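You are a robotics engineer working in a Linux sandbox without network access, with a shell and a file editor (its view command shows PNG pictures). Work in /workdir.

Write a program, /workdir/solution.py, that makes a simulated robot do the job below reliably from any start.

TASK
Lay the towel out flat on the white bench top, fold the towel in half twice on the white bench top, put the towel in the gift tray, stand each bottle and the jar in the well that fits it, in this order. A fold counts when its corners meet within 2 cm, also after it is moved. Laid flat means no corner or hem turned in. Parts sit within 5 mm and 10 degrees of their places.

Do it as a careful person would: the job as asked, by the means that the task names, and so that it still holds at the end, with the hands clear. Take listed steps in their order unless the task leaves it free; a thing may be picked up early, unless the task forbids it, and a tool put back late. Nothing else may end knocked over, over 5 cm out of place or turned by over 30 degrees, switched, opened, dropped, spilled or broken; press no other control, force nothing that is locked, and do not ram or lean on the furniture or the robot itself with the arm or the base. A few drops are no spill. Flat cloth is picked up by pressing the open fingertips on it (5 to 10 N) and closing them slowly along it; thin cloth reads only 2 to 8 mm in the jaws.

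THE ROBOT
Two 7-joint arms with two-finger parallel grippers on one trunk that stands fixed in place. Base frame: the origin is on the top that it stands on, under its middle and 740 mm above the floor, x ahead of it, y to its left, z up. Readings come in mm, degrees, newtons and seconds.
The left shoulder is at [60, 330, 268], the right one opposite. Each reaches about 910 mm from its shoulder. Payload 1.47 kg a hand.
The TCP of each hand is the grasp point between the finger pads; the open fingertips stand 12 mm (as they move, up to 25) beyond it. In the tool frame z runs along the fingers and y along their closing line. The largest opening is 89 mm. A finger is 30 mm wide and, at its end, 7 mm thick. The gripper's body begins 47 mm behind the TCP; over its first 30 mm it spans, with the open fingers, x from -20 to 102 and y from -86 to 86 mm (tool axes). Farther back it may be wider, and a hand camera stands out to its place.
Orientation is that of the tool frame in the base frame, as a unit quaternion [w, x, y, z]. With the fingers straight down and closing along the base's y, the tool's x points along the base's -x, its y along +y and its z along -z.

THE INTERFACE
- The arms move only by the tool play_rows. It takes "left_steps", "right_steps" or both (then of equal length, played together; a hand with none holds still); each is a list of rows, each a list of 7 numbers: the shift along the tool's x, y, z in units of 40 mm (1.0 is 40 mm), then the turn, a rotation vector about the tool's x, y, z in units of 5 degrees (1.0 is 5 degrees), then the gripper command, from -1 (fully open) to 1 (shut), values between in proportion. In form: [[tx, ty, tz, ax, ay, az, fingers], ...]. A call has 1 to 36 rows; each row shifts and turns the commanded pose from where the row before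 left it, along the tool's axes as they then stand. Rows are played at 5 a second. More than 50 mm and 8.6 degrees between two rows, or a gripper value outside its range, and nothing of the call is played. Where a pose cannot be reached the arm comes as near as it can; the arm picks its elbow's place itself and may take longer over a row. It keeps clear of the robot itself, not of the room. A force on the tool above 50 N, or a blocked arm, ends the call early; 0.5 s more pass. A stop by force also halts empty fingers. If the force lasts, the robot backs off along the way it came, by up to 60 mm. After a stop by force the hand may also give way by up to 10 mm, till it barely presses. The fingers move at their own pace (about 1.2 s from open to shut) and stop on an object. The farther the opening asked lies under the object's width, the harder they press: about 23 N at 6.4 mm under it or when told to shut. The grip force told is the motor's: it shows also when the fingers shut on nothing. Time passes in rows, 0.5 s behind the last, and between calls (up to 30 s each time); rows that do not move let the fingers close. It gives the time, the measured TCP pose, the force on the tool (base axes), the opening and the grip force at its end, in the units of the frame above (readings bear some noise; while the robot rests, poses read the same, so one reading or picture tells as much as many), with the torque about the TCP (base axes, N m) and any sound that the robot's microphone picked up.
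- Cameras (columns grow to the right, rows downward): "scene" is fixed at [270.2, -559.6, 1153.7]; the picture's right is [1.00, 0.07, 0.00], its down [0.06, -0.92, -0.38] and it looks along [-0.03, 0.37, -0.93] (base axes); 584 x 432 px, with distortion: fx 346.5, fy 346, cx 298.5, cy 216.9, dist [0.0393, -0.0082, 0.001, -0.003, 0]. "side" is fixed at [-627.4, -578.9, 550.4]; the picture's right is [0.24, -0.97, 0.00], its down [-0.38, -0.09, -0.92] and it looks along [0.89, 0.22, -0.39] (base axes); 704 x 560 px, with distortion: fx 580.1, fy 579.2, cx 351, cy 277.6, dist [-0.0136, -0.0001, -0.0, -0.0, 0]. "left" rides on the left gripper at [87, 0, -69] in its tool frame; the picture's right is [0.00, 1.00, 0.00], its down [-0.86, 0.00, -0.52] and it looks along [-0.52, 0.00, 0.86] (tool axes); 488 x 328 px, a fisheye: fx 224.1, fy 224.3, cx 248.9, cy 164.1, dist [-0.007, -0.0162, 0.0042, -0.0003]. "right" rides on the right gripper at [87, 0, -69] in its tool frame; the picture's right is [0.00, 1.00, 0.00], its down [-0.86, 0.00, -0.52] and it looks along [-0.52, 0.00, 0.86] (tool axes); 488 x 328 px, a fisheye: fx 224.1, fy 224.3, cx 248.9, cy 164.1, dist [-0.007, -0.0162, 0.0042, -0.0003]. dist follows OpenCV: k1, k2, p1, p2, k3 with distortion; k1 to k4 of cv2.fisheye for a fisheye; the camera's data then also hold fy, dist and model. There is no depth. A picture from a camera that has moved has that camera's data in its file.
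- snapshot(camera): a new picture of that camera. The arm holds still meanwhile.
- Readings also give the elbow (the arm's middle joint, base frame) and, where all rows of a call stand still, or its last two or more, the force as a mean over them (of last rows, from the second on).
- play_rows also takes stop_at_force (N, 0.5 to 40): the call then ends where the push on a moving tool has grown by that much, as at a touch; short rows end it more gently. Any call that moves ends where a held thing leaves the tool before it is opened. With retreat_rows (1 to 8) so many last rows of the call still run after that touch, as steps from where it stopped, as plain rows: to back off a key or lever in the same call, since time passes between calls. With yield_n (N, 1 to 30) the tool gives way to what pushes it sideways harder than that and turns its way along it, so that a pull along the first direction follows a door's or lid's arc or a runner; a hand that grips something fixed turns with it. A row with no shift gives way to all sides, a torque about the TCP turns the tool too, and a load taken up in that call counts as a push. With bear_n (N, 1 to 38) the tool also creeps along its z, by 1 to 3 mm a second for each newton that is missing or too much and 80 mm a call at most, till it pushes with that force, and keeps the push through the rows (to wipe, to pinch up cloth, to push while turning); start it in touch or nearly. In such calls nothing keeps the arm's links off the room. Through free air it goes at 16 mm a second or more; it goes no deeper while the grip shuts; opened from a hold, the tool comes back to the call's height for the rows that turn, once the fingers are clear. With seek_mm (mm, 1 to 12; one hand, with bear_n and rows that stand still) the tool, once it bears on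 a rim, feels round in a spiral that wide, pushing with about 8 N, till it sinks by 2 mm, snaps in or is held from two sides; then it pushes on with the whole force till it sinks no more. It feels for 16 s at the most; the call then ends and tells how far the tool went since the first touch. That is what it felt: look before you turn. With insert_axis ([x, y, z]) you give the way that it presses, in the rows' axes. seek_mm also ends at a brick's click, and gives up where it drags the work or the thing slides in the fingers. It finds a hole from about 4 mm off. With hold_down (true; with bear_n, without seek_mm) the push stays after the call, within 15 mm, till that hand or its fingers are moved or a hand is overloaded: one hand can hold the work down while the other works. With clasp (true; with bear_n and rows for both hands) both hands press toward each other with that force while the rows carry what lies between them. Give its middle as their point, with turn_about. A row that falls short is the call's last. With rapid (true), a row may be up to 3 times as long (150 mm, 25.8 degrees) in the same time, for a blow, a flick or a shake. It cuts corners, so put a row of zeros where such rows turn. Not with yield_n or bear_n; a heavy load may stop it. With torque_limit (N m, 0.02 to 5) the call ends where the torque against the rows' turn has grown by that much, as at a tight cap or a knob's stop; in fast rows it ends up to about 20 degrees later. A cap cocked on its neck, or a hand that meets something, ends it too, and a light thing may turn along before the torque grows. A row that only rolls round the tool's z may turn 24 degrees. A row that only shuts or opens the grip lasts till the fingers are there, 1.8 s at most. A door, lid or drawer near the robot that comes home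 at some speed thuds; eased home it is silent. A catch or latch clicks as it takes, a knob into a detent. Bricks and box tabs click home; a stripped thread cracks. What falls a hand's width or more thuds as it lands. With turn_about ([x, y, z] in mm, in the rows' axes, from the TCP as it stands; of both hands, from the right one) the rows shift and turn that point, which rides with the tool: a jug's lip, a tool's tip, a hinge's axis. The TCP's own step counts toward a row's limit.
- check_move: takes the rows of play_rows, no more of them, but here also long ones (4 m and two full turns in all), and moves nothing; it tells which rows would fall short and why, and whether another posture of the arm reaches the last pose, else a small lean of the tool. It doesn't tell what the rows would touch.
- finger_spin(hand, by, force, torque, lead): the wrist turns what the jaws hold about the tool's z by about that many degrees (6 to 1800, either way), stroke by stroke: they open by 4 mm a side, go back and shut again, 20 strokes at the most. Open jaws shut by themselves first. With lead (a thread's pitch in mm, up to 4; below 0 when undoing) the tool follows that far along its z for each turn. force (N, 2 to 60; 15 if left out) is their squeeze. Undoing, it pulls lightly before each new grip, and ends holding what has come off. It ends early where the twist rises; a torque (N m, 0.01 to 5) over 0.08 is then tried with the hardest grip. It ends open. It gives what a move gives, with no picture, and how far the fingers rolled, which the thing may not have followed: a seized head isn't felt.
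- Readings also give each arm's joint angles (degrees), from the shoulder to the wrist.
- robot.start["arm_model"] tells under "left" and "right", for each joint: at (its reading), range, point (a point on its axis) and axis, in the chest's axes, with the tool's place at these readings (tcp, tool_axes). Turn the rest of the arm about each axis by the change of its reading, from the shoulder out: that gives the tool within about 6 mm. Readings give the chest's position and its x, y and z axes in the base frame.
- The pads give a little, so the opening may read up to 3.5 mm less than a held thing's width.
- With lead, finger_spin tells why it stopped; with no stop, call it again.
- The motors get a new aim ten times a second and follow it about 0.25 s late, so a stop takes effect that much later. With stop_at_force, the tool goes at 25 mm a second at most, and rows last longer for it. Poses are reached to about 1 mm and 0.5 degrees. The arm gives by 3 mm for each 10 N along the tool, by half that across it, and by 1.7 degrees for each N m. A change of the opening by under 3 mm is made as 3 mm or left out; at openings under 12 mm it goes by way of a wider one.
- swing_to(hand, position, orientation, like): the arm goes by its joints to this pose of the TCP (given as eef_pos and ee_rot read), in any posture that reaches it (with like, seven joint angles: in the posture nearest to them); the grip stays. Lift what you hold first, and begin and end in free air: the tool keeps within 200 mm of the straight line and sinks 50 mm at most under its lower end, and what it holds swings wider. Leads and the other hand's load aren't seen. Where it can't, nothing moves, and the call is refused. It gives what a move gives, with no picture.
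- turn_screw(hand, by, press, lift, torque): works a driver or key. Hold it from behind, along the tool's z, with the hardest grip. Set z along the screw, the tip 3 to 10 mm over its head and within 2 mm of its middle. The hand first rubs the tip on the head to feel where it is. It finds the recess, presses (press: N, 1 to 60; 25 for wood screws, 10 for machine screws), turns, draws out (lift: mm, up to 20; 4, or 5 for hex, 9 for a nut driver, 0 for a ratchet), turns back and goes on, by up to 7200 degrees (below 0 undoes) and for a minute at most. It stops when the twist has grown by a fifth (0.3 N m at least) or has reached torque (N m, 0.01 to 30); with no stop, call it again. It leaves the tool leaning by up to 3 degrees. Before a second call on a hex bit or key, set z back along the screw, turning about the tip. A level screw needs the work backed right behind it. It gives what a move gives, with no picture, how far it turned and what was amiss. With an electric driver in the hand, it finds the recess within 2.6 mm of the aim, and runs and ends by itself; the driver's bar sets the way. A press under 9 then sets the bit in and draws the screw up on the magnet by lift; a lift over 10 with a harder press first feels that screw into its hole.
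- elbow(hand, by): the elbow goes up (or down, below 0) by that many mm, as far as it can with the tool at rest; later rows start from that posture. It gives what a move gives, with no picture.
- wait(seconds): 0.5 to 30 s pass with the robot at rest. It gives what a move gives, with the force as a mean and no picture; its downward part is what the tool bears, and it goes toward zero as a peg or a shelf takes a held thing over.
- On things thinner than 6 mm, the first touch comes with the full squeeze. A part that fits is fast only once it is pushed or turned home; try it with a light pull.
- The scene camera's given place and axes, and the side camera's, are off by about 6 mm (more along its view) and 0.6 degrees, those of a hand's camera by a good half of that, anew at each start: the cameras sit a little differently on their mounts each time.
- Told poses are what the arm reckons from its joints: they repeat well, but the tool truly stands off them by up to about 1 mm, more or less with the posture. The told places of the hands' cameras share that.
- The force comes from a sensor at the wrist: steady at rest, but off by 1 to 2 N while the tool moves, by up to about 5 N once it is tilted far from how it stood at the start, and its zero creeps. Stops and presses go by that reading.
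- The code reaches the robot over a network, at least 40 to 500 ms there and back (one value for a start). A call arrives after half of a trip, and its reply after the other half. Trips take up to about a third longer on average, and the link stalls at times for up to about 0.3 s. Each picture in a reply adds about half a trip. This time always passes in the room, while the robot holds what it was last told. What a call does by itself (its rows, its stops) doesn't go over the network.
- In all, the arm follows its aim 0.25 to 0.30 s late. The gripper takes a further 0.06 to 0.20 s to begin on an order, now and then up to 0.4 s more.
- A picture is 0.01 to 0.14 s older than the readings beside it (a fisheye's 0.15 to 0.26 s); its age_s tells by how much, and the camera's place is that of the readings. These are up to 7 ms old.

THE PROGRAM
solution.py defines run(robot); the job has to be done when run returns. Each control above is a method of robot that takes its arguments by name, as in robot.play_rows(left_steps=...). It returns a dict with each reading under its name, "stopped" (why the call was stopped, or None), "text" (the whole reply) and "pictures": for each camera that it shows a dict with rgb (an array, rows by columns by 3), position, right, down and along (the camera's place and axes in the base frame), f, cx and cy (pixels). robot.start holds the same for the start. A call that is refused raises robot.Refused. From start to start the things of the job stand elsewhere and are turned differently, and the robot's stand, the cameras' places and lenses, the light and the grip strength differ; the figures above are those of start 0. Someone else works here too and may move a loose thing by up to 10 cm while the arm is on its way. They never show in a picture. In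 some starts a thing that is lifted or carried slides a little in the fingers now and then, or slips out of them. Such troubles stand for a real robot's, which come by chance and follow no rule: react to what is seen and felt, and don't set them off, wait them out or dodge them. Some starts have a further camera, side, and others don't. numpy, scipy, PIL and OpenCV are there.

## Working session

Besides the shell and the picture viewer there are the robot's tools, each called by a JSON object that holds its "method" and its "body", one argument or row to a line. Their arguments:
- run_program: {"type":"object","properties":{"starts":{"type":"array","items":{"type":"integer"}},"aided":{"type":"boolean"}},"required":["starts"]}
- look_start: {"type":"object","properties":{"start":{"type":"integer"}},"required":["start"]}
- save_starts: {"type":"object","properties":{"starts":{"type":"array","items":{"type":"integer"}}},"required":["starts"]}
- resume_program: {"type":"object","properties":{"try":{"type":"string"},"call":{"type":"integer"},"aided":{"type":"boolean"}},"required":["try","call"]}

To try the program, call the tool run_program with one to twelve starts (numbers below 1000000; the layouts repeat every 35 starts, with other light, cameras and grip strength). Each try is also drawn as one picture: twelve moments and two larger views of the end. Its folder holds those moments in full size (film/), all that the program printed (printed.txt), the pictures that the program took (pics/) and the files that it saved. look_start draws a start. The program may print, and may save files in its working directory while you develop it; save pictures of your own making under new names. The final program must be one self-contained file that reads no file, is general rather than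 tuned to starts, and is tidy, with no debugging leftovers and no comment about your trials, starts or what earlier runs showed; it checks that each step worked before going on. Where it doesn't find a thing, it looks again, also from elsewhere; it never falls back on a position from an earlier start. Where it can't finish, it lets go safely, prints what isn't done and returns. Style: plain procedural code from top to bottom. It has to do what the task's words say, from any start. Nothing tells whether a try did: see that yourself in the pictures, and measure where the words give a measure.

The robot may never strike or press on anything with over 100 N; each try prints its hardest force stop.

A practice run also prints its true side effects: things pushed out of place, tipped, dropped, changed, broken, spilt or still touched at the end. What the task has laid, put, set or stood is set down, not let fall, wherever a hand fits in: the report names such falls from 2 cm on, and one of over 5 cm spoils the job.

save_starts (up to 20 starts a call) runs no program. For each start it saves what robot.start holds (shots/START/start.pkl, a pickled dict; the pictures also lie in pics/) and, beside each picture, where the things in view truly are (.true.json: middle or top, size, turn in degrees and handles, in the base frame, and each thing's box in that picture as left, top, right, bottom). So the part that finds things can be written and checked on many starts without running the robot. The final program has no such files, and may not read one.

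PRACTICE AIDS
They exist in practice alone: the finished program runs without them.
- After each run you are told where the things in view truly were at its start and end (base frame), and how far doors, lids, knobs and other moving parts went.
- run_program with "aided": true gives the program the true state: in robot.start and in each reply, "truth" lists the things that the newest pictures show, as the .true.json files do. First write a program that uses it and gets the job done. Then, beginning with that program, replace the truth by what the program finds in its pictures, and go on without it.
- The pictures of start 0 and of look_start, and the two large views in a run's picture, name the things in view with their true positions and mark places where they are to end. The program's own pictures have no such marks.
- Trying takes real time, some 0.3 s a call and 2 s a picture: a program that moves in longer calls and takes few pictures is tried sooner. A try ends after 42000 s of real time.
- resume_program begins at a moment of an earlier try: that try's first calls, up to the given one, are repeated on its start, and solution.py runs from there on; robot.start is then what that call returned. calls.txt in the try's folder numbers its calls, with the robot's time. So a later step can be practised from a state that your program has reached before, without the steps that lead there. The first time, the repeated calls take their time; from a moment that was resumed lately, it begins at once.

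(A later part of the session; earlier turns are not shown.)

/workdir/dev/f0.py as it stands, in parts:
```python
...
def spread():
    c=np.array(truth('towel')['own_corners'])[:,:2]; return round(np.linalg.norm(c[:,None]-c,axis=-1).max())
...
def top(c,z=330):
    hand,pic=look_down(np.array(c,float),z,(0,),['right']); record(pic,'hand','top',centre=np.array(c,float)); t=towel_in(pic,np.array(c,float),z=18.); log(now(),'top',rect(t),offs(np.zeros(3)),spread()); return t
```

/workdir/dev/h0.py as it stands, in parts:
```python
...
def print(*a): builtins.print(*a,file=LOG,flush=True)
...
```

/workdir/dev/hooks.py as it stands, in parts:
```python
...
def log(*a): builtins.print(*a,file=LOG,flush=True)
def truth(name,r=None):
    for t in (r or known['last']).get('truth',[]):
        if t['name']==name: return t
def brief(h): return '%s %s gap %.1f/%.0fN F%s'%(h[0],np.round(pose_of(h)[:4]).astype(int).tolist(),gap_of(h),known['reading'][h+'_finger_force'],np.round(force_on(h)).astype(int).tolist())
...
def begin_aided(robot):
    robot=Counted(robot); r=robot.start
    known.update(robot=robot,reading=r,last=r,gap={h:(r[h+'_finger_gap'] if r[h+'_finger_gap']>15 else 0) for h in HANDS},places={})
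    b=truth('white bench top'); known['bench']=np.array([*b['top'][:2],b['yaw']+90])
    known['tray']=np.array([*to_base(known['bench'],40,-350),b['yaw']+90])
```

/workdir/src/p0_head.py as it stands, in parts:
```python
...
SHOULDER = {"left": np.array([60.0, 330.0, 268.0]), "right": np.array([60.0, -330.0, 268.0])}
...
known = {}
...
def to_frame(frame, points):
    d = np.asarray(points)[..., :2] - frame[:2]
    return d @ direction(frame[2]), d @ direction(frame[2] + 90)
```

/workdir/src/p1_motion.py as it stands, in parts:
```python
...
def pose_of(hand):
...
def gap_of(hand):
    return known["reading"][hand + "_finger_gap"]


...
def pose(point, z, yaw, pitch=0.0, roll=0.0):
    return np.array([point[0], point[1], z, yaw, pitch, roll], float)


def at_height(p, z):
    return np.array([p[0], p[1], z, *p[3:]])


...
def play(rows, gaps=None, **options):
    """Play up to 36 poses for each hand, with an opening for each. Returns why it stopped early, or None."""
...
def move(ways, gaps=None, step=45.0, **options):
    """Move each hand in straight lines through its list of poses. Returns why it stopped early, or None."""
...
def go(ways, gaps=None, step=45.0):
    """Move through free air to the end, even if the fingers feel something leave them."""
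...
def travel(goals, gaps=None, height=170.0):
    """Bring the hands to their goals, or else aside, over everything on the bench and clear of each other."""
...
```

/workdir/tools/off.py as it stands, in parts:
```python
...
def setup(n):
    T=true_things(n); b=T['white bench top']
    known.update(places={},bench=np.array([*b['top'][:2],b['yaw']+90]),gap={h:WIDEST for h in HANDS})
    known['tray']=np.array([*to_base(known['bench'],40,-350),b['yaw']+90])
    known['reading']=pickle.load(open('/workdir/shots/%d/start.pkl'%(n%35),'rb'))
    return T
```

```bash
cd /workdir && for f in dev/hooks.py dev/f0.py dev/e6.py dev/e21.py dev/e22.py dev/e23.py dev/e24.py dev/e25.py dev/e28.py; do echo "#### $f"; cat $f; done
```

```text
#### dev/hooks.py
# ---- practice-only logging
import pickle, builtins, time as _time
np.set_printoptions(suppress=True,linewidth=220,precision=1)
LOG=open('log.txt','w'); OBS=[]
def log(*a): builtins.print(*a,file=LOG,flush=True)
def truth(name,r=None):
    for t in (r or known['last']).get('truth',[]):
        if t['name']==name: return t
def brief(h): return '%s %s gap %.1f/%.0fN F%s'%(h[0],np.round(pose_of(h)[:4]).astype(int).tolist(),gap_of(h),known['reading'][h+'_finger_force'],np.round(force_on(h)).astype(int).tolist())
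def now(): return '[c%d %.0fs]'%(known.get('calls',0),known['reading']['time'])
class Counted:
    def __init__(s,r): s.r=r; s.start=r.start; s.Refused=r.Refused
    def __getattr__(s,n):
        f=getattr(s.r,n)
        def g(**k):
            known['calls']=known.get('calls',0)+1; out=f(**k); known['last']=out
            if out.get('stopped') and 'as much as was asked' not in out['stopped']: log('   STOP',now(),out['stopped'][:150])
            if 'short' in out['text'] and n!='check_move': log('   SHORT',now(),[l for l in out['text'].split('\n') if 'short' in l][0][:200])
            return out
        return g
def record(cam,name,tag,**more):
    OBS.append(dict(cam=cam,truth=truth('towel'),all=known['last'].get('truth'),tag=tag,name=name,call=known.get('calls',0),poses={h:pose_of(h) for h in HANDS},**more))
    with open('obs.pkl','ab') as f: pickle.dump(OBS[-1],f)
def tw():
    t=truth('towel'); return t and (np.int32(t['own_corners']).tolist(),t['lies_open'],t['top_z'])
def wrap_fn(name,after):
    if name not in globals(): return
    f=globals()[name]
    def g(*a,**k):
        out=f(*a,**k); after(out,*a,**k); return out
    globals()[name]=g
def _look(out,*a,**k):
    record(out['picture'],'hand','top',centre=out['centre'])
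    log(now(),'#%d look'%(len(OBS)-1),'area %.2f'%(out['area']/TOWEL_LONG/TOWEL_SHORT),out['whole'],tw())
wrap_fn('look_at_towel',_look)
def _pinch(out,grips,*a,**k):
    log(now(),' pinch',out,*[brief(h) for h in grips])
    with open('grips.pkl','ab') as f: pickle.dump((len(OBS)-1,grips),f)
wrap_fn('pinch',_pinch)
wrap_fn('pull_taut',lambda out,*a,**k: log(now(),' span %.0f'%out,*[brief(h) for h in HANDS]))
def _lg(hands,*a,**k):
    log(now(),' let_go',*[brief(h) for h in hands]); return _let_go(hands,*a,**k)
_let_go=let_go; let_go=_lg
def shot(c,tag):
    cam=picture(c); record(cam,c,tag); log(now(),'#%d'%(len(OBS)-1),tag,tw()); return cam
def begin_aided(robot):
    robot=Counted(robot); r=robot.start
    known.update(robot=robot,reading=r,last=r,gap={h:(r[h+'_finger_gap'] if r[h+'_finger_gap']>15 else 0) for h in HANDS},places={})
    b=truth('white bench top'); known['bench']=np.array([*b['top'][:2],b['yaw']+90])
    known['tray']=np.array([*to_base(known['bench'],40,-350),b['yaw']+90])
#### dev/f0.py
def mism():
    c=np.array(truth('towel')['own_corners']); return [round(np.linalg.norm((c[i]-c[j])[:2])) for i,j in ((0,1),(2,3),(0,3),(1,2),(0,2),(1,3))]
def offs(F):
    c=np.array(truth('towel')['own_corners']); al,ac=to_frame(F,c); return np.round(np.column_stack([al,ac,c[:,2]])).astype(int).tolist()
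def fold2h(t,axis,depth,gap,after,opening):
    F,w=middle_line(t['outline'],axis); t0=_time.process_time(); hold,way,T=plan_fold(F,depth,w,after); log(F,w,hold,T,'cpu %.1f'%(_time.process_time()-t0))
    pinch(on_crease(hold['frame'],0,34,hold),gap); log(tw())
    go({h:way[h][:1]+way[h][1:2]*5 for h in HANDS},step=25); shot('left','h'); log(offs(T))
    pass
    go({h:way[h][2:5] for h in HANDS},step=48); shot('left','h'); log(offs(T),*[brief(h) for h in HANDS])
    open_over_lower_finger(HANDS,opening); shot('left','h')
    go({h:way[h][5:] for h in HANDS},step=25); log(now(),offs(T),mism())
    return T
def jaw_pose(hand,point,z,inward,tilt,side,gap=0.,finger=0):
    p=pose(point,z,unwound(hand,point,inward+90*side),0,-tilt*side)
    length=25.3-55+np.sqrt(55**2-(gap/2-8.5)**2); t=np.radians(tilt); d=direction(inward)
    p[:3]-=length*np.array([*(d*np.sin(t)),-np.cos(t)])+finger*gap/2*np.array([*(d*np.cos(t)),np.sin(t)])
    return p
def raw(ways,gaps=None,**o):
    global hand_clearance
    keep=hand_clearance; hand_clearance=lambda a,b: 99
    try: return (play if o.pop("rows",0) else move)(ways,gaps,**o)
    finally: hand_clearance=keep
def edge_at(outline,point,way):
    """the outline's farthest point along way, near the line through point"""
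    d=outline-point; near=abs(d@direction(way+90))<12
    return point+direction(way)*(d[near]@direction(way)).max()
def chk(hand,poses,gap=40):
    rows=in_rows({hand:[pose_of(hand),*poses]},400,40)[hand]
    r=known['robot'].check_move(**{hand+'_steps':as_steps(hand,rows,np.full(len(rows),gap))})
    log('  check',hand,r['every row is in reach'],'' if r['every row is in reach'] else r['text'][:400].replace('\n',' '))
    return r['every row is in reach']
def fold_to(t,T,trail=-1,inset=20):
    F,w=middle_line(t['outline'],long_axis(t['outline'])+90)
    hold=crease_holds(F,w-2*inset)[0]; way=folding_way(hold,T,272,trail); log(F,w,hold,'margin %.0f'%way_margin(way))
    pinch(on_crease(hold['frame'],0,34,hold),50)
    go({h:way[h][:1]+way[h][1:2]*5 for h in HANDS},step=25)
    go({h:way[h][2:5] for h in HANDS},step=48); log(offs(T),*[brief(h) for h in HANDS])
    open_over_lower_finger(HANDS,24)
    go({h:way[h][5:] for h in HANDS},step=25); log(now(),offs(T),mism())
def spread():
    c=np.array(truth('towel')['own_corners'])[:,:2]; return round(np.linalg.norm(c[:,None]-c,axis=-1).max())
def rect(t):
    (x,y),(w,h),a=cv2.minAreaRect(t['outline'].astype(np.float32)); return np.array([x,y,max(w,h),min(w,h),wrap(2*(a if w>h else a+90))/2])
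def top(c,z=330):
    hand,pic=look_down(np.array(c,float),z,(0,),['right']); record(pic,'hand','top',centre=np.array(c,float)); t=towel_in(pic,np.array(c,float),z=18.); log(now(),'top',rect(t),offs(np.zeros(3)),spread()); return t
#### dev/e6.py
def run(robot):
    begin_aided(robot)
    last=None
    try:
      for attempt in range(6):
        towel = look_at_towel(last["centre"], last["axis"]) if last else look_at_towel()
        if flat_corners(towel) or truth('towel')['lies_open']>0.97: log('FLAT',bool(flat_corners(towel))); break
        if attempt==5: break
        last = spread_once(towel, last, attempt)
    except Exception:
        import traceback; log(traceback.format_exc())
#### dev/e21.py
def run(robot):
    begin_aided(robot)
    t=look_at_towel(np.array([446.,0]),90,490); T=np.array([335.,-329,0]); Z=np.array([0,0,0.])
    F,w=middle_line(t['outline'],long_axis(t['outline'])+90)
    hold=crease_holds(F,w-40)[0]; way=folding_way(hold,T,272,-1)
    for p in way['right'][1:]: p[2]+=24
    way['left'][1][2]+=10; way['right'][1][2]+=10
    pinch(on_crease(hold['frame'],0,34,hold),50)
    go({h:[way[h][0]+[0,0,30,0,0,0]] for h in HANDS},step=25)
    go({h:[way[h][1]+[0,0,20,0,0,0]]+way[h][1:2]*4 for h in HANDS},step=30); log(now(),offs(T))
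    go({h:way[h][2:5] for h in HANDS},step=48); log(offs(T),*[brief(h) for h in HANDS])
    open_over_lower_finger(HANDS,24)
    go({h:way[h][5:] for h in HANDS},step=25); log(now(),offs(T),mism())
    hand,pic=look_down(T[:2]+[0,-60],430,(0,),['right']); record(pic,'hand','top',centre=T[:2]); log(now(),offs(Z))
    K=lambda dy,z,g: jaw_pose('right',np.array([335.,-541+dy]),z,90,45,-1,g,-1)
    travel({'right':K(-70,110,50)},{'right':50}); go({'right':[K(-60,30,50)]}); shot('right','h')
    go({'right':[K(-15,20,50)]},step=15); log(now(),brief('right')); shot('right','h')
#### dev/e22.py
def run(robot):
    begin_aided(robot); known['gap']={'left':24,'right':50}; Z=np.zeros(3); h='left'
    p=pose((335,-160),30,90); go({h:[at_height(pose_of(h),200),at_height(p,130)],'right':[pose_of('right')+[0,-35,5,0,0,0]]},{h:WIDEST}); move({h:[at_height(p,45)]}); move({h:[at_height(p,15)]},step=10,stop_at_force=3)
    play({h:np.tile(pose_of(h),(3,1))},bear_n=4); p=pose_of(h)
    for k in range(1,9):
        play({h:np.array([p+[0,3.5*k,0,0,0,0]]*2)},bear_n=4); log(now(),k*3.5,offs(Z)[2:]); shot('right','h')
#### dev/e23.py
def variant(tilt,g,endtilt,lead):
    Z=np.zeros(3); known['gap']={'left':WIDEST,'right':50}; h='right'
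    go({'left':[at_height(pose_of('left'),150),view_pose('left',np.array([330.,-60]),400,0)]})
    x,y=333.,-503.5
    K=lambda dy,z,g,tilt=tilt,f=-1: jaw_pose(h,np.array([x,y+dy]),z,90,tilt,-1,g,f)
    go({h:[K(-50,25,g),K(-35,13,g)]},{h:g},step=15); go({h:[K(-8,13,g),K(-3,20,g)]},step=8); shot(h,'h')
    go({h:[K(-3,31,g),K(1,34,g)]},step=8); log(brief(h),offs(Z)); shot(h,'h')
    gs=np.r_[np.linspace(g,0,7)[1:],0,0]; lag=np.r_[g,gs[:-1]]
    play({h:np.array([K(1,34,max(q,8)) for q in lag])},{h:gs}); log(now(),brief(h),offs(Z)); shot(h,'h')
    go({h:[K(15,70,8,25,0),K(50,125,8,5,0)]},step=25); log(now(),'up',offs(Z)); shot(h,'h')
    c=np.array(truth('towel')['own_corners']); x=c[:2,0].mean()+67; y=c[:2,1].mean()
    M=lambda back,z,t: K(-10-back,z,8,-t,0)
    go({h:[M(250,205,0),M(190,205,0),M(100,125,10)]},step=25); log(now(),'over',offs(Z)); shot(h,'h')
    c=np.array(truth('towel')['own_corners']); y=c[:2,1].mean()
    go({h:[M(45,70,endtilt),M(15,38,endtilt),M(lead,24,endtilt)]},step=15); log(now(),'down',offs(Z),brief(h)); shot(h,'h')
    open_over_lower_finger([h],24); log(offs(Z))
    go({h:[drawn_back(pose_of(h),20,-8),drawn_back(pose_of(h),70,-8)]},step=12); log(now(),offs(Z),mism()); shot(h,'h')
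    hand,pic=look_down(np.array([x,y-110]),330,(0,),['right']); record(pic,'hand','top',centre=np.array([x,y-110]))
def run(robot):
    begin_aided(robot)
    variant(VARIANT)
#### dev/e24.py
def variant(endtilt,lead):
    Z=np.zeros(3); known['gap']={'left':WIDEST,'right':0}; h='right'
    go({'left':[parked('left')]})
    x,y=333.,-503.5
    K=lambda dy,z,g,tilt,f=-1: jaw_pose(h,np.array([x,y+dy]),z,90,tilt,-1,g,f)
    go({h:[K(15,70,8,25,0),K(50,125,8,5,0)]},step=25); log(now(),'up',offs(Z))
    c=np.array(truth('towel')['own_corners']); x=c[:2,0].mean()+67; y=c[:2,1].mean()
    M=lambda back,z,t: K(-14-back,z,8,-t,0)
    go({h:[M(250,205,0),M(190,205,0),M(100,125,10)]},step=25); log(now(),'over',offs(Z)); shot(h,'h')
    c=np.array(truth('towel')['own_corners']); y=c[:2,1].mean()
    go({h:[M(45,70,endtilt),M(15,38,endtilt),M(lead,24,endtilt)]},step=15); log(now(),'down',offs(Z),brief(h)); shot(h,'h')
    open_over_lower_finger([h],20); log(offs(Z)); shot(h,'h')
    go({h:[drawn_back(pose_of(h),20,-8),drawn_back(pose_of(h),70,-8)]},step=12); log(now(),offs(Z),mism()); shot(h,'h')
    hand,pic=look_down(np.array([x,y-110]),330,(0,),['right']); record(pic,'hand','top',centre=np.array([x,y-110]))
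def run(robot):
    begin_aided(robot)
    variant(VARIANT)
#### dev/e25.py
def run(robot):
    begin_aided(robot); h='right'; Z=np.zeros(3)
    p=pose((328,-201),30,0)
    travel({h:at_height(p,130)},{h:WIDEST},130); move({h:[at_height(p,50)]}); move({h:[at_height(p,20)]},step=10,stop_at_force=3)
    play({h:np.tile(pose_of(h),(4,1))},bear_n=5); p=pose_of(h); log(brief(h),offs(Z))
    move({h:[p+[0,-100,0,-97,0,0]]},bear_n=5); log(brief(h),offs(Z))
    go({h:[at_height(pose_of(h),130)]}); top((328,-300))
#### dev/e28.py
def variant(d,g,force,extra,xg=329.):
    Z=np.zeros(3); h='right'; p=pose((xg,-96-d),30,90)
    travel({h:at_height(p,130)},{h:g},130); move({h:[at_height(p,55)]}); move({h:[at_height(p,36)]},step=10)
    gs=np.r_[np.full(4,g),np.linspace(g,0,14),0,0]
    log(play({h:np.tile(pose_of(h),(len(gs),1))},{h:gs},bear_n=force),now(),'shut',offs(Z),brief(h),spread()); shot(h,'h')
    p=pose_of(h); L=213-d
    go({h:[p+[0,-5,40,0,0,0],p+[0,-20,L-10,0,0,0]]},step=25); log('up',offs(Z),brief(h),spread()); shot('side','s')
    K=lambda x,z: pose((x,-600.-(xg-329)),z,0)
    x1=328+107-d
    go({h:[K(x1-30,p[2]+L-10)]*2},step=30); log('over',offs(Z),spread()); shot('side','s')
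    go({h:[K(x1-20,p[2]+L/2),K(x1,p[2]+10)]},step=20); log(offs(Z),spread())
    shot(h,'h'); g0=gap_of(h)
    gs=np.r_[np.zeros(3),np.linspace(g0,g+extra,12),g+extra,g+extra]
    log(play({h:np.tile(pose_of(h),(len(gs),1))},{h:gs},bear_n=5),'open',offs(Z),brief(h),spread()); shot(h,'h')
    go({h:[at_height(pose_of(h),150)]},step=20); top((328,-600))
def run(robot):
    begin_aided(robot)
    variant(VARIANT)
```

```bash
cd /workdir && for f in dev/mk.sh dev/var.sh tools/last.sh tools/off.py tools/obsview.py tools/mont.py tools/vplane.py; do echo "#### $f"; cat $f; done; cat /tmp/t3.py
```

```text
#### dev/mk.sh
#!/bin/bash
cd /workdir; python3 - "$@" <<'P'
import sys,ast
s='\n\n\n'.join(open(f).read().strip('\n') for f in sys.argv[1:])+'\n'
ast.parse(s); open('solution.py','w').write(s)
P
#### dev/var.sh
#!/bin/bash
# var.sh file "args"
cd /workdir; sed "s/VARIANT/$2/" $1 > /tmp/var.py; dev/mk.sh src/p*.py dev/hooks.py dev/f0.py /tmp/var.py
#### tools/last.sh
#!/bin/bash
# last.sh [cols size R]: log and pictures of the newest run
cd /workdir; d=$(ls -d runs/* | tail -1); cut -c1-${W:-330} $d/log.txt | sed 's/np.float64//g'; FLOW=1 R=${3:-200} python3 tools/obsview.py view/a.png ${1:-5} ${2:-280} all $d
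#### tools/off.py
# offline helper: exec(open('/workdir/tools/off.py').read()); loads the program and sets bench/tray
import sys,pickle,glob,os,json,time
exec('\n'.join(open(f).read() for f in sorted(glob.glob('/workdir/src/p*.py'))))
np.set_printoptions(suppress=True,linewidth=200,precision=1)
def load(f):
    out=[]
    if not os.path.exists(f): return out
    with open(f,'rb') as h:
        while True:
            try: out.append(pickle.load(h))
            except EOFError: return out
def true_things(n):
    d={}
    for f in sorted(glob.glob('/workdir/shots/%d/pics/*.true.json'%(n%35))):
        j=json.load(open(f))
        for t in (j if isinstance(j,list) else j.get('things',j.get('truth'))): d[t['name']]=t
    return d
def setup(n):
    T=true_things(n); b=T['white bench top']
    known.update(places={},bench=np.array([*b['top'][:2],b['yaw']+90]),gap={h:WIDEST for h in HANDS})
    known['tray']=np.array([*to_base(known['bench'],40,-350),b['yaw']+90])
    known['reading']=pickle.load(open('/workdir/shots/%d/start.pkl'%(n%35),'rb'))
    return T
#### tools/obsview.py
import sys,pickle,glob,os
exec(''.join(open(f).read() for f in sorted(glob.glob('/workdir/src/p[0-3]*.py'))))
def load(f):
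    out=[]
    if not os.path.exists(f): return out
    with open(f,'rb') as h:
        while True:
            try: out.append(pickle.load(h))
            except EOFError: return out
# obsview.py out cols size tags(comma or all) rundirs[:i,j] ; each run starts a new row
if __name__=='__main__':
  out,cols,sz,tags=sys.argv[1],int(sys.argv[2]),int(sys.argv[3]),sys.argv[4].split(',')
  R=int(os.environ.get('R',290)); tiles=[]
  for d in sys.argv[5:]:
    d,_,sel=d.partition(':'); sel=[int(v) for v in sel.split(',')] if sel else None
    G=load(d+'/grips.pkl')
    for k,o in enumerate(load(d+'/obs.pkl')):
        if (tags!=['all'] and o['tag'] not in tags) or (sel and k not in sel): continue
        cam,t=o['cam'],o['truth']
        if o['tag']!='top':
            im=cam['rgb'].copy()
            if t:
                for i,c in enumerate(t['own_corners']): cv2.putText(im,str(i),tuple(int(v) for v in project(cam,c)),0,0.5,(255,255,0),1)
            if t and cam['model']!='fisheye':
                u,v=project(cam,t['centre']); r=130; im=cv2.getRectSubPix(im,(2*r,2*r),(float(u),float(v)))
            else: im=im[:,80:408]
            im=cv2.resize(im,(sz,sz),interpolation=cv2.INTER_AREA)
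        else:
            c=o['centre']; mm=2*R/sz
            im=sample(cam,balanced(cam),grid(c,R,mm),3.)[:sz,:sz]; im=np.ascontiguousarray(np.clip(im*215,0,255).astype(np.uint8).transpose(1,0,2)[::-1,::-1])
            px=lambda q:(int((c[1]+R-q[1])/mm),int((c[0]+R-q[0])/mm))
            if t:
                for i,q in enumerate(t['own_corners']): cv2.circle(im,px(q),2,(0,255,255),-1); cv2.putText(im,'%d'%i,px(q),0,0.4,(255,255,0),1)
            tw=towel_in(cam,c)
            for q in corners_of(tw) if tw else []:
                if q['likeness']>0.08: cv2.putText(im,'%d'%(q['likeness']*10),px(q['tip']-22*direction(q['inward'])+[-8,8]),0,0.4,(0,0,0),1)
            for i,g in G:
                if i==k:
                    for h,p in g.items(): cv2.line(im,px(p[:2]+23*direction(p[3]+90)),px(p[:2]-23*direction(p[3]+90)),(0,160,0) if h=='left' else (0,0,255),2)
        cv2.putText(im,'%s #%d %s %s'%(os.path.basename(d.rstrip('/')).replace('start',''),k,o['tag'],t and t['lies_open']),(2,12),0,0.42,(0,0,255),1)
        tiles.append(im)
    while len(tiles)%cols and not os.environ.get('FLOW'): tiles.append(np.zeros((sz,sz,3),np.uint8))
  while len(tiles)%cols: tiles.append(np.zeros((sz,sz,3),np.uint8))
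  cv2.imwrite(out,np.vstack([np.hstack(tiles[i:i+cols]) for i in range(0,len(tiles),cols)])[...,::-1])
#### tools/mont.py
import sys,glob,os
from PIL import Image, ImageDraw
# usage: mont.py out cols width files...
out,cols,w=sys.argv[1],int(sys.argv[2]),int(sys.argv[3]); fs=sys.argv[4:]
ims=[Image.open(f).convert('RGB') for f in fs]
h=max(int(im.size[1]*w/im.size[0]) for im in ims)
W=Image.new('RGB',(cols*w,((len(ims)+cols-1)//cols)*h))
for i,(im,f) in enumerate(zip(ims,fs)):
    im=im.resize((w,int(im.size[1]*w/im.size[0])),Image.LANCZOS); ImageDraw.Draw(im).text((3,3),os.path.basename(f)[:-4],fill=(255,255,0))
    W.paste(im,((i%cols)*w,(i//cols)*h))
W.save(out)
#### tools/vplane.py
# vplane.py rundir x0 y0 heading idx... : pictures resampled on a vertical plane (grid 20 mm)
exec(open('/workdir/tools/off.py').read())
d=sys.argv[1]; x0,y0,a=map(float,sys.argv[2:5]); O=load(d+'/obs.pkl'); tiles=[]
for k in map(int,sys.argv[5:]):
    cam=O[k]['cam']; s,z=np.meshgrid(np.arange(-90,90,.5),np.arange(130,-10,-.5))
    P=np.dstack([x0+s*np.cos(np.radians(a)),y0+s*np.sin(np.radians(a)),z]); uv=project(cam,P).astype(np.float32)
    im=cv2.remap(cam['rgb'],uv[...,0],uv[...,1],cv2.INTER_CUBIC); im=np.clip(im*1.5,0,255).astype(np.uint8)
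    for v in range(0,130,20): im[int((130-v)*2),::4]=(0,255,0); cv2.putText(im,str(v),(0,int((130-v)*2)),0,.35,(0,255,0))
    for v in range(-80,90,20): im[::4,int((v+90)*2)]=(0,255,0); cv2.putText(im,str(v),(int((v+90)*2),275),0,.35,(0,255,0))
    tiles.append(im)
cv2.imwrite('/workdir/view/a.png',np.hstack(tiles)[...,::-1])
exec(open('/workdir/tools/off.py').read())
def placed(F,ps):
    ps=np.atleast_2d(np.array(ps,float)); out=ps.copy(); out[:,:2]=to_base(F,ps[:,0],ps[:,1]); out[:,3]+=F[2]; return out
def m(h,ps): return min(reach_margin(h,ps),room_margin(h,ps))
for n in (16,0,7,15,4,13,2,21,9,34):
    setup(n); tr=known['tray']; print(n,np.int32(tr))
    for a in (-90,-60,-30,0,30):
        T=np.array([*to_base(tr,a,280),tr[2]]); E=np.array([*to_base(T,0,-216),tr[2]])
        m0=[bench_margin(outline_of(np.array([*to_base(T,0,30),T[2]]),377,w),110) for w in (136,216)]
        hold={'frame':T,'span':392,'splay':0,'yaws':{'left':90.,'right':-90.}}
        m4=[way_margin({h:w[1:] for h,w in folding_way(hold,T,272,t).items()}) for t in (-1,1)]
        m2=m('right',placed(E,[[0,-30,70,0,0,45],[0,0,50,0,0,45]]))
        m3=[m('right',placed(E,[[0,432-d,45,0,0,-35],[0,432-d+30,85,0,0,-35]])) for d in (0,80,160)]
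        print('   ',a,np.int32(m0),'fold1',np.int32(m4),'take',int(m2),'release',np.int32(m3))
```

View /workdir/start0/pics/000_scene.png

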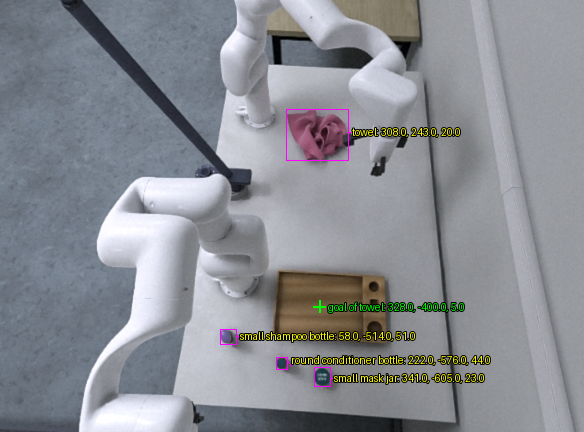

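```bash
cd /workdir && cat > /tmp/l.py <<'E'
exec(open('/workdir/tools/off.py').read())
T=setup(0)
for k,v in T.items(): print(k,{a:b for a,b in v.items() if a not in('name','box')})
for n in range(35):
    T=setup(n); tr=known['tray']; s='%2d B%s tray %s '%(n,np.int32(known['bench']),np.int32(tr))
    g=[t for k,t in T.items() if 'tray' in k][0]
    s+='true %s yaw %.0f | '%(np.int32((g.get('top') or g.get('centre'))[:2]),g['yaw'])
    for k,t in T.items():
        if any(w in k for w in('shampoo','conditioner','jar')):
            c=np.array(t.get('centre') or t.get('top')); a,b=to_frame(tr,c); s+='%s(%d,%d r%d) '%(k[:3],a,b,np.linalg.norm(c[:2]-SHOULDER['right'][:2]))
    print(s, 'side' if 'side' in known['reading']['pictures'] else '')
E
python3 /tmp/l.py
```

```text
towel {'centre': [308.0, 243.0, 20.0], 'corners': [[283.0, 354.0, 16.0], [168.0, 341.0, 4.0], [261.0, 133.0, 3.0], [410.0, 222.0, 3.0]], 'top_z': 88.0, 'own_corners': [[318.0, 175.0, 3.0], [400.0, 269.0, 3.0], [168.0, 341.0, 4.0], [311.0, 125.0, 27.0]], 'lies_open': 0.32}
white bench top {'top': [320.0, -50.0, 0.0], 'size': [1280.0, 800.0], 'yaw': -90.0}
tray {'top': [328.0, -400.0, 5.0], 'size': [193.0, 274.0], 'yaw': -90.0}
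round conditioner bottle {'centre': [222.0, -576.0, 44.0], 'size': [32.0, 32.0, 88.0], 'yaw': -48.0, 'tilt': 0, 'foot_top_z': [0.0, 88.0]}
small shampoo bottle {'centre': [58.0, -514.0, 51.0], 'size': [38.0, 26.0, 102.0], 'yaw': -62.0, 'tilt': 0, 'foot_top_z': [0.0, 102.0]}
small mask jar {'centre': [341.0, -605.0, 23.0], 'size': [46.0, 46.0, 46.0], 'yaw': -178.0, 'tilt': 0, 'foot_top_z': [0.0, 46.0]}
 0 B[320 -50   0] tray [ 360 -400    0] true [ 328 -400] yaw -90 | rou(-138,-176 r294) sma(-302,-114 r184) sma(-19,-205 r393)  side
 1 B[320 -50   0] tray [ 360 -400    0] true [ 328 -400] yaw -90 | rou(81,-179 r455) sma(-89,-200 r342) sma(-292,-119 r189)  side
 2 B[ 270 -200    0] tray [ 310 -550    0] true [ 278 -550] yaw -90 | rou(-79,-155 r412) sma(-268,-103 r323) sma(-173,-244 r470)  side
 3 B[320 -50   0] tray [ 360 -400    0] true [ 328 -400] yaw -90 | rou(120,-243 r523) sma(-116,-214 r338) sma(-284,-143 r213)  side
 4 B[320 150   0] tray [ 360 -200    0] true [ 328 -200] yaw -90 | rou(66,-250 r385) sma(216,-85 r517) sma(-278,-26 r106)  side
 5 B[320 150   0] tray [ 360 -200    0] true [ 328 -200] yaw -90 | rou(69,-157 r369) sma(34,-231 r348) sma(-87,-196 r222)  side
 6 B[320 150   0] tray [ 360 -200    0] true [ 328 -200] yaw -90 | rou(195,-205 r500) sma(-50,-154 r251) sma(-305,23 r154)  side
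 7 B[320  50   0] tray [ 360 -300    0] true [ 328 -300] yaw -90 | rou(-59,-219 r306) sma(-159,-183 r208) sma(102,-164 r423)  side
 8 B[320 150   0] tray [ 360 -200    0] true [ 328 -200] yaw -90 | rou(-144,-157 r158) sma(66,-223 r377) sma(-30,-187 r275)  side
 9 B[ 332 -163   45] tray [ 607 -382   45] true [ 585 -405] yaw -45 | rou(-80,-212 r691) sma(11,-192 r715) sma(-269,-137 r568)  side
10 B[320 150   0] tray [ 360 -200    0] true [ 328 -200] yaw -90 | rou(51,-177 r354) sma(-71,-193 r237) sma(-159,-212 r163)  side
11 B[320  50   0] tray [ 360 -300    0] true [ 328 -300] yaw -90 | rou(-27,-204 r323) sma(-194,-188 r190) sma(-158,-260 r270)  side
12 B[320 150   0] tray [ 360 -200    0] true [ 328 -200] yaw -90 | rou(-27,-228 r290) sma(147,-184 r450) sma(59,-196 r365)  side
13 B[320 200   0] tray [ 360 -150    0] true [ 328 -150] yaw -90 | rou(23,-184 r323) sma(101,-150 r402) sma(-50,-187 r250)  side
14 B[320 -50   0] tray [ 360 -400    0] true [ 328 -400] yaw -90 | rou(-293,-82 r152) sma(37,-170 r413) sma(-127,-216 r334)  side
15 B[320 100   0] tray [ 360 -250    0] true [ 328 -250] yaw -90 | rou(137,-180 r448) sma(-84,-244 r271) sma(-120,-171 r201)  side
16 B[ 320 -250    0] tray [ 360 -600    0] true [ 328 -600] yaw -90 | rou(113,-196 r622) sma(-94,-214 r526) sma(-270,-112 r383)  side
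17 B[320 150   0] tray [ 360 -200    0] true [ 328 -200] yaw -90 | rou(-53,-165 r249) sma(-24,-247 r299) sma(-144,-211 r175)  side
18 B[ 320 -250    0] tray [ 360 -600    0] true [ 328 -600] yaw -90 | rou(18,-219 r583) sma(-89,-237 r549) sma(-179,-182 r467)  side
19 B[320 150   0] tray [ 360 -200    0] true [ 328 -200] yaw -90 | rou(39,-203 r346) sma(-72,-154 r229) sma(-181,-188 r132)  side
20 B[320 -50   0] tray [ 360 -400    0] true [ 328 -400] yaw -90 | rou(167,-176 r527) sma(-234,-189 r267) sma(-43,-227 r392)  side
21 B[ 220 -150    0] tray [ 260 -500    0] true [ 228 -500] yaw -90 | rou(92,-241 r504) sma(-252,-63 r238) sma(14,-209 r435)  side
22 B[320 150   0] tray [ 360 -200    0] true [ 328 -200] yaw -90 | rou(-148,-194 r164) sma(100,-236 r413) sma(-72,-193 r236)  side
23 B[ 320 -250    0] tray [ 360 -600    0] true [ 328 -600] yaw -90 | rou(-266,-128 r399) sma(199,-155 r655) sma(-255,-37 r310)  side
24 B[320  50   0] tray [ 360 -300    0] true [ 328 -300] yaw -90 | rou(111,-173 r435) sma(-23,-234 r344) sma(-211,-193 r185)  side
25 B[320 200   0] tray [ 360 -150    0] true [ 328 -150] yaw -90 | rou(-128,-147 r175) sma(-190,-171 r110) sma(7,-187 r307)  side
26 B[ 220 -150    0] tray [ 260 -500    0] true [ 228 -500] yaw -90 | rou(98,-155 r440) sma(-25,-216 r423) sma(-194,-185 r355)  side
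27 B[ 320 -250    0] tray [ 360 -600    0] true [ 328 -600] yaw -90 | rou(-55,-201 r530) sma(57,-217 r603) sma(-276,-181 r451)  side
28 B[ 320 -250    0] tray [ 360 -600    0] true [ 328 -600] yaw -90 | rou(-38,-175 r516) sma(-295,-132 r402) sma(-217,-152 r430)  side
29 B[320 -50   0] tray [ 360 -400    0] true [ 328 -400] yaw -90 | rou(-64,-152 r324) sma(-265,-141 r213) sma(-172,-165 r267)  side
30 B[320  50   0] tray [ 360 -300    0] true [ 328 -300] yaw -90 | rou(11,-196 r352) sma(-107,-173 r240) sma(-229,-164 r151)  side
31 B[320  50   0] tray [ 360 -300    0] true [ 328 -300] yaw -90 | rou(-15,-171 r317) sma(81,-150 r399) sma(-120,-225 r265)  side
32 B[320 -50   0] tray [ 360 -400    0] true [ 328 -400] yaw -90 | rou(-83,-250 r386) sma(-233,-174 r253) sma(38,-240 r458)  side
33 B[320  50   0] tray [ 360 -300    0] true [ 328 -300] yaw -90 | rou(81,-153 r400) sma(181,-170 r500) sma(-106,-194 r254)  side
34 B[262 -92  45] tray [ 537 -311   45] true [ 515 -334] yaw -45 | rou(-76,-196 r589) sma(102,-178 r677) sma(-295,-74 r402)  side
```

```bash
cd /workdir && cat > dev/e29.py <<'E'
def rel(F=np.zeros(3)):
    c=np.array(truth('towel')['own_corners']); al,ac=to_frame(F,c); o=np.argsort(c[:,2])
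    return [(int(al[i]-al[o[0]]),int(ac[i]-ac[o[0]])) for i in o[1:]], spread()
def variant(d,g,force,extra,xg=329.,press=5):
    Z=np.zeros(3); h='right'; p=pose((xg,-96-d),30,90); A=np.array([0,0,90.]); log('variant',d,g,force,extra,xg,press,rel(A))
    travel({h:at_height(p,130)},{h:g},130); move({h:[at_height(p,55)]}); move({h:[at_height(p,36)]},step=10)
    gs=np.r_[np.full(4,g),np.linspace(g,0,14),0,0]
    play({h:np.tile(pose_of(h),(len(gs),1))},{h:gs},bear_n=force); log('shut',brief(h),rel(A))
    p=pose_of(h); L=213-d
    go({h:[p+[0,-5,40,0,0,0],p+[0,-20,L-10,0,0,0]]},step=25); log('up',brief(h),rel(A))
    K=lambda x,z: pose((x,-600.-(xg-329)),z,0)
    x1=328+107-d
    go({h:[K(x1-30,p[2]+L-10)]*2},step=30); log('over',rel())
    go({h:[K(x1-20,p[2]+L/2),K(x1,p[2]+10)]},step=20); log('down',rel())
    g0=gap_of(h)
    gs=np.r_[np.zeros(3),np.linspace(g0,g+extra,12),g+extra,g+extra]
    play({h:np.tile(pose_of(h),(len(gs),1))},{h:gs},bear_n=press); log('open',rel())
    go({h:[at_height(pose_of(h),150)]},step=20); top((328,-600)); log('END',rel())
def run(robot):
    begin_aided(robot)
    variant(VARIANT)
E
dev/var.sh dev/e29.py "30,80,7,-6"
```

```text
(no output)
```

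{"method": "resume_program", "body": {
  "try": "042_start27",
  "call": 98,
  "aided": true
}}

```text
start 27: the program ran to its end; ended at 271 s after 11 calls; force stops 0; side effects: none; picture: runs/048_start27/film.png
truly, at the start (base frame, mm): towel middle [295.0, -22.0, 19.0], its own corners [[291.0, -91.0, 3.0], [386.0, -9.0, 3.0], [184.0, 122.0, 3.0], [232.0, -136.0, 14.0]], 36% lying open; white bench top top [320.0, -250.0, 0.0], turned -90.0 degrees; tray top [328.0, -600.0, 5.0], turned -90.0 degrees; round conditioner bottle middle [305.0, -801.0, 44.0], turned -13.0 degrees; small shampoo bottle middle [417.0, -817.0, 51.0], turned -90.0 degrees; small mask jar middle [84.0, -781.0, 23.0], turned -1.0 degrees
truly, at the end (base frame, mm): towel middle [364.0, -595.0, 25.0], its own corners [[450.0, -541.0, 10.0], [446.0, -534.0, 14.0], [444.0, -530.0, 24.0], [435.0, -535.0, 33.0]], 19% lying open; white bench top top [320.0, -250.0, 0.0], turned -90.0 degrees; tray top [328.0, -600.0, 5.0], turned -90.0 degrees; round conditioner bottle middle [305.0, -801.0, 44.0], turned -13.0 degrees; small shampoo bottle middle [417.0, -817.0, 51.0], turned -90.0 degrees; small mask jar middle [84.0, -781.0, 23.0], turned -1.0 degrees; gift tray middle [360.0, -600.0, 13.0], turned -90.0 degrees
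```

```bash
cd /workdir && dev/var.sh dev/e29.py "32,66,7,0,319."
```

```text
(no output)
```

{"method": "resume_program", "body": {
  "try": "042_start27",
  "call": 98,
  "aided": true
}}

```text
start 27: the program ran to its end; ended at 270 s after 11 calls; force stops 0; side effects: none; picture: runs/049_start27/film.png
truly, at the start (base frame, mm): towel middle [295.0, -22.0, 19.0], its own corners [[291.0, -91.0, 3.0], [386.0, -9.0, 3.0], [184.0, 122.0, 3.0], [232.0, -136.0, 14.0]], 36% lying open; white bench top top [320.0, -250.0, 0.0], turned -90.0 degrees; tray top [328.0, -600.0, 5.0], turned -90.0 degrees; round conditioner bottle middle [305.0, -801.0, 44.0], turned -13.0 degrees; small shampoo bottle middle [417.0, -817.0, 51.0], turned -90.0 degrees; small mask jar middle [84.0, -781.0, 23.0], turned -1.0 degrees
truly, at the end (base frame, mm): towel middle [367.0, -589.0, 27.0], its own corners [[412.0, -550.0, 11.0], [428.0, -541.0, 9.0], [438.0, -536.0, 14.0], [436.0, -535.0, 25.0]], 18% lying open; white bench top top [320.0, -250.0, 0.0], turned -90.0 degrees; tray top [328.0, -600.0, 5.0], turned -90.0 degrees; round conditioner bottle middle [305.0, -801.0, 44.0], turned -13.0 degrees; small shampoo bottle middle [417.0, -817.0, 51.0], turned -90.0 degrees; small mask jar middle [84.0, -781.0, 23.0], turned -1.0 degrees; gift tray middle [360.0, -600.0, 13.0], turned -90.0 degrees
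```

```bash
cd /workdir && for d in $(ls -d runs/* | tail -2); do cut -c1-200 $d/log.txt; done; FLOW=1 R=190 python3 tools/obsview.py view/a.png 2 400 all $(ls -d runs/* | tail -2)
```

```text
variant 30 80 7 -6 329.0 5 ([(-2, 5), (-4, 4), (-9, 2)], 9)
shut r [331, -125, 39, 90] gap 18.1/21N F[0, -1, 8] ([(-2, 5), (-5, 3), (-15, 3)], 15)
up r [331, -146, 211, 90] gap 17.3/19N F[1, 0, -1] ([(-2, 5), (-3, 18), (-17, 24)], 29)
over ([(-1, 4), (-3, 21), (-23, 30)], 38)
down ([(-2, 5), (-2, 9), (-24, 15)], 28)
open ([(-4, 7), (-5, 10), (-23, 13)], 26)
[c11 271s] top [ 360.5 -599.   167.   152.     0. ] [[450, -541, 10], [446, -534, 14], [444, -530, 24], [435, -535, 33]] 16
END ([(-4, 7), (-6, 11), (-15, 6)], 16)
variant 32 66 7 0 319.0 5 ([(-2, 5), (-4, 4), (-9, 2)], 9)
shut r [320, -126, 40, 90] gap 19.6/24N F[0, 0, 8] ([(-1, 4), (-5, 6), (-17, 4)], 17)
up r [319, -148, 209, 90] gap 19.6/23N F[1, 0, -1] ([(-1, 8), (-4, 22), (-13, 26)], 29)
over ([(-2, 5), (-2, 17), (-13, 19)], 23)
down ([(10, 4), (22, 5), (13, 5)], 23)
open ([(15, 11), (28, 14), (24, 16)], 31)
[c11 269s] top [ 367.8 -595.3  168.   149.3  -10.5] [[412, -550, 11], [428, -541, 9], [438, -536, 14], [436, -535, 25]] 30
END ([(-16, -9), (10, 5), (8, 6)], 30)
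```

View /workdir/view/a.png

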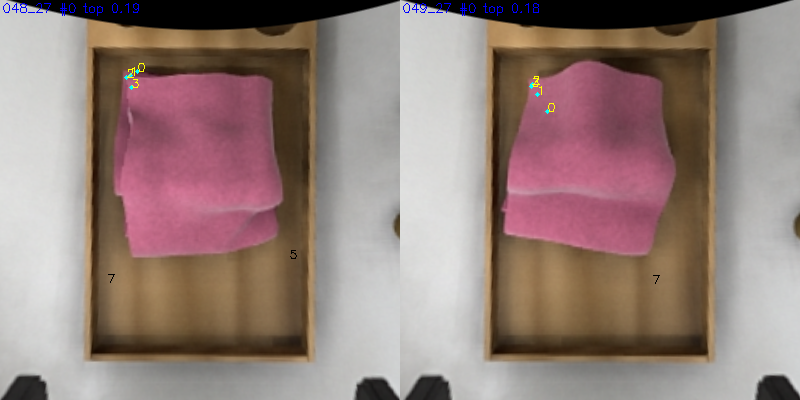

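```bash
cd /workdir && ls runs/046_start27; cut -c1-250 runs/046_start27/log.txt; f=$(ls runs/046_start27/*.py | head -1); [ -n "$f" ] && tail -22 $f
```

```text
calls.txt
film
film.png
log.txt
obs.pkl
pics
printed.txt
solution.py
None [c4 251s] shut [[298, -88, 4], [293, -90, 10], [292, -93, 16], [292, -104, 28]] r [331, -136, 39, 90] gap 19.9/22N F[0, -1, 8] 17
[c5 251s] #0 h ([[298, -88, 4], [293, -90, 10], [292, -93, 16], [292, -104, 28]], 0.2, 51.0)
up [[310, -93, 16], [307, -94, 21], [296, -97, 28], [291, -107, 36]] r [330, -143, 76, 90] gap 19.2/21N F[1, 0, -1] 24
[c7 253s] #1 h ([[311, -93, 16], [307, -93, 21], [296, -97, 28], [291, -106, 36]], 0.18, 88.0)
up [[311, -136, 169], [308, -136, 175], [297, -140, 182], [292, -150, 191]] r [330, -186, 230, 90] gap 19.2/21N F[1, 0, -1] 24
[c9 255s] #2 h ([[311, -136, 170], [308, -136, 175], [297, -140, 183], [292, -149, 191]], 0.11, 242.0)
[c10 255s] #3 s ([[311, -136, 169], [308, -136, 174], [297, -140, 182], [292, -149, 190]], 0.13, 242.0)
over [[290, -580, 167], [290, -575, 172], [287, -566, 178], [275, -560, 186]] 25
[c12 260s] #4 s ([[291, -579, 167], [290, -575, 172], [287, -566, 179], [275, -560, 186]], 0.11, 240.0)
(262, 141) [[313, -581, 119], [312, -576, 123], [309, -567, 130], [297, -561, 137]] 26
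(307.5, 80.5) [[358, -580, 59], [357, -576, 63], [355, -567, 70], [342, -561, 77]] 25
(378, 25) [[428, -574, 9], [428, -571, 14], [427, -566, 20], [415, -559, 29]] 20
(393, 10) [[440, -566, 8], [440, -564, 14], [439, -561, 19], [427, -559, 29]] 15
[c17 266s] #5 h ([[440, -566, 8], [440, -564, 14], [439, -561, 19], [427, -559, 29]], 0.2, 62.0)
None open [[441, -532, 9], [440, -531, 15], [439, -529, 25], [424, -525, 33]] r [393, -600, 34, 0] gap 86.8/1N F[1, 0, 2] 18
[c19 273s] #6 h ([[441, -532, 9], [440, -531, 15], [439, -529, 25], [424, -525, 33]], 0.25, 47.0)
[c22 277s] top [ 333.5 -594.9  217.4  140.5    2. ] [[440, -532, 9], [440, -530, 15], [440, -527, 23], [426, -523, 31]] 17


def variant(d,g,force,xg=329.):
    Z=np.zeros(3); h='right'; p=pose((xg,-96-d),30,90)
    travel({h:at_height(p,130)},{h:g},130); move({h:[at_height(p,55)]}); move({h:[at_height(p,36)]},step=10)
    gs=np.r_[np.full(4,g),np.linspace(g,0,14),0,0]
    log(play({h:np.tile(pose_of(h),(len(gs),1))},{h:gs},bear_n=force),now(),'shut',offs(Z),brief(h),spread()); shot(h,'h')
    p=pose_of(h); L=213-d
    go({h:[p+[0,-5,40,0,0,0]]},step=20); log('up',offs(Z),brief(h),spread()); shot(h,'h')
    go({h:[p+[0,-50,L+20,0,0,0]]},step=25); log('up',offs(Z),brief(h),spread()); shot(h,'h'); shot('side','s')
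    K=lambda x,z: pose((x,-600.-(xg-329)),z,0)
    x1=328+107-d
    go({h:[K(x1-L+20,p[2]+L+20)]*3},step=30); log('over',offs(Z),spread()); shot('side','s')
    for x,z in ((x1-L+40,L-30),(x1-L/2,L/2-5),(x1-15,25),(x1,10)):
        go({h:[K(x,p[2]+z)]},step=20); log((x,z),offs(Z),spread())
    shot(h,'h'); g0=gap_of(h)
    gs=np.r_[np.zeros(3),np.linspace(g0,g+6,12),g+6,g+6]
    log(play({h:np.tile(pose_of(h),(len(gs),1))},{h:gs},bear_n=5),'open',offs(Z),brief(h),spread()); shot(h,'h')
    go({h:[at_height(pose_of(h),150)]},step=20); top((328,-600))
def run(robot):
    begin_aided(robot)
    variant(42,80,7)
```

```bash
cd /workdir && python3 - <<'E'
s=open('dev/e29.py').read()
s=s.replace("p+[0,-20,L-10,0,0,0]","p+[0,-50,L+20,0,0,0]").replace("[K(x1-30,p[2]+L-10)]*2","[K(x1-L+20,p[2]+L+20)]*3")
s=s.replace("[K(x1-20,p[2]+L/2),K(x1,p[2]+10)]","[K(x,p[2]+z) for x,z in ((x1-L+40,L-30),(x1-L/2,L/2-5),(x1-15,25),(x1,10))]")
open('dev/e29.py','w').write(s)
E
dev/var.sh dev/e29.py "42,80,7,-8,329.,5"
```

```text
(no output)
```

{"method": "resume_program", "body": {
  "try": "042_start27",
  "call": 98,
  "aided": true
}}

```text
start 27: the program ran to its end; ended at 271 s after 11 calls; force stops 0; side effects: none; picture: runs/050_start27/film.png
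truly, at the start (base frame, mm): towel middle [295.0, -22.0, 19.0], its own corners [[291.0, -91.0, 3.0], [386.0, -9.0, 3.0], [184.0, 122.0, 3.0], [232.0, -136.0, 14.0]], 36% lying open; white bench top top [320.0, -250.0, 0.0], turned -90.0 degrees; tray top [328.0, -600.0, 5.0], turned -90.0 degrees; round conditioner bottle middle [305.0, -801.0, 44.0], turned -13.0 degrees; small shampoo bottle middle [417.0, -817.0, 51.0], turned -90.0 degrees; small mask jar middle [84.0, -781.0, 23.0], turned -1.0 degrees
truly, at the end (base frame, mm): towel middle [335.0, -594.0, 18.0], its own corners [[440.0, -537.0, 9.0], [442.0, -536.0, 15.0], [441.0, -535.0, 24.0], [427.0, -529.0, 32.0]], 25% lying open; white bench top top [320.0, -250.0, 0.0], turned -90.0 degrees; tray top [328.0, -600.0, 5.0], turned -90.0 degrees; round conditioner bottle middle [305.0, -801.0, 44.0], turned -13.0 degrees; small shampoo bottle middle [417.0, -817.0, 51.0], turned -90.0 degrees; small mask jar middle [84.0, -781.0, 23.0], turned -1.0 degrees; gift tray middle [360.0, -600.0, 13.0], turned -90.0 degrees
```

```bash
cd /workdir && dev/var.sh dev/e29.py "46,88,9,-8,329.,3"
```

```text
(no output)
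```

{"method": "resume_program", "body": {
  "try": "042_start27",
  "call": 98,
  "aided": true
}}

```text
start 27: the program ran to its end; ended at 271 s after 11 calls; force stops 0; side effects: none; picture: runs/051_start27/film.png
truly, at the start (base frame, mm): towel middle [295.0, -22.0, 19.0], its own corners [[291.0, -91.0, 3.0], [386.0, -9.0, 3.0], [184.0, 122.0, 3.0], [232.0, -136.0, 14.0]], 36% lying open; white bench top top [320.0, -250.0, 0.0], turned -90.0 degrees; tray top [328.0, -600.0, 5.0], turned -90.0 degrees; round conditioner bottle middle [305.0, -801.0, 44.0], turned -13.0 degrees; small shampoo bottle middle [417.0, -817.0, 51.0], turned -90.0 degrees; small mask jar middle [84.0, -781.0, 23.0], turned -1.0 degrees
truly, at the end (base frame, mm): towel middle [336.0, -593.0, 23.0], its own corners [[420.0, -534.0, 9.0], [429.0, -534.0, 15.0], [429.0, -532.0, 22.0], [423.0, -532.0, 31.0]], 22% lying open; white bench top top [320.0, -250.0, 0.0], turned -90.0 degrees; tray top [328.0, -600.0, 5.0], turned -90.0 degrees; round conditioner bottle middle [305.0, -801.0, 44.0], turned -13.0 degrees; small shampoo bottle middle [417.0, -817.0, 51.0], turned -90.0 degrees; small mask jar middle [84.0, -781.0, 23.0], turned -1.0 degrees; gift tray middle [360.0, -600.0, 13.0], turned -90.0 degrees
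```

```bash
cd /workdir && for d in $(ls -d runs/* | tail -2); do cut -c1-200 $d/log.txt; done; FLOW=1 R=190 python3 tools/obsview.py view/a.png 2 400 all $(ls -d runs/* | tail -2)
```

```text
variant 42 80 7 -8 329.0 5 ([(-2, 5), (-4, 4), (-9, 2)], 9)
shut r [331, -136, 39, 90] gap 19.6/25N F[0, -1, 8] ([(-1, 5), (-5, 6), (-15, 5)], 16)
up r [329, -187, 228, 90] gap 18.8/24N F[0, 0, -1] ([(-1, 4), (-5, 15), (-14, 20)], 24)
over ([(0, 4), (-2, 12), (-13, 18)], 22)
down ([(2, 0), (1, 3), (-12, 6)], 15)
open ([(2, 1), (0, 2), (-14, 8)], 17)
[c11 271s] top [ 332.7 -597.6  216.4  140.2    0.9] [[440, -537, 9], [442, -536, 15], [441, -535, 24], [427, -529, 32]] 17
END ([(2, 1), (1, 2), (-13, 8)], 17)
variant 46 88 9 -8 329.0 3 ([(-2, 5), (-4, 4), (-9, 2)], 9)
shut r [331, -141, 40, 90] gap 23.2/22N F[0, -1, 10] ([(-1, 5), (-6, 9), (-20, 10)], 22)
up r [329, -192, 224, 90] gap 20.7/22N F[1, 0, -1] ([(-1, 6), (-5, 17), (-14, 21)], 25)
over ([(3, 3), (-4, 17), (-13, 20)], 24)
down ([(5, 3), (4, 6), (-4, 6)], 9)
open ([(8, 0), (8, 2), (1, 1)], 8)
[c11 271s] top [ 337.2 -596.5  213.9  140.8    2.9] [[420, -534, 9], [429, -534, 15], [429, -532, 22], [423, -532, 31]] 9
END ([(9, 0), (9, 2), (3, 2)], 9)
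```

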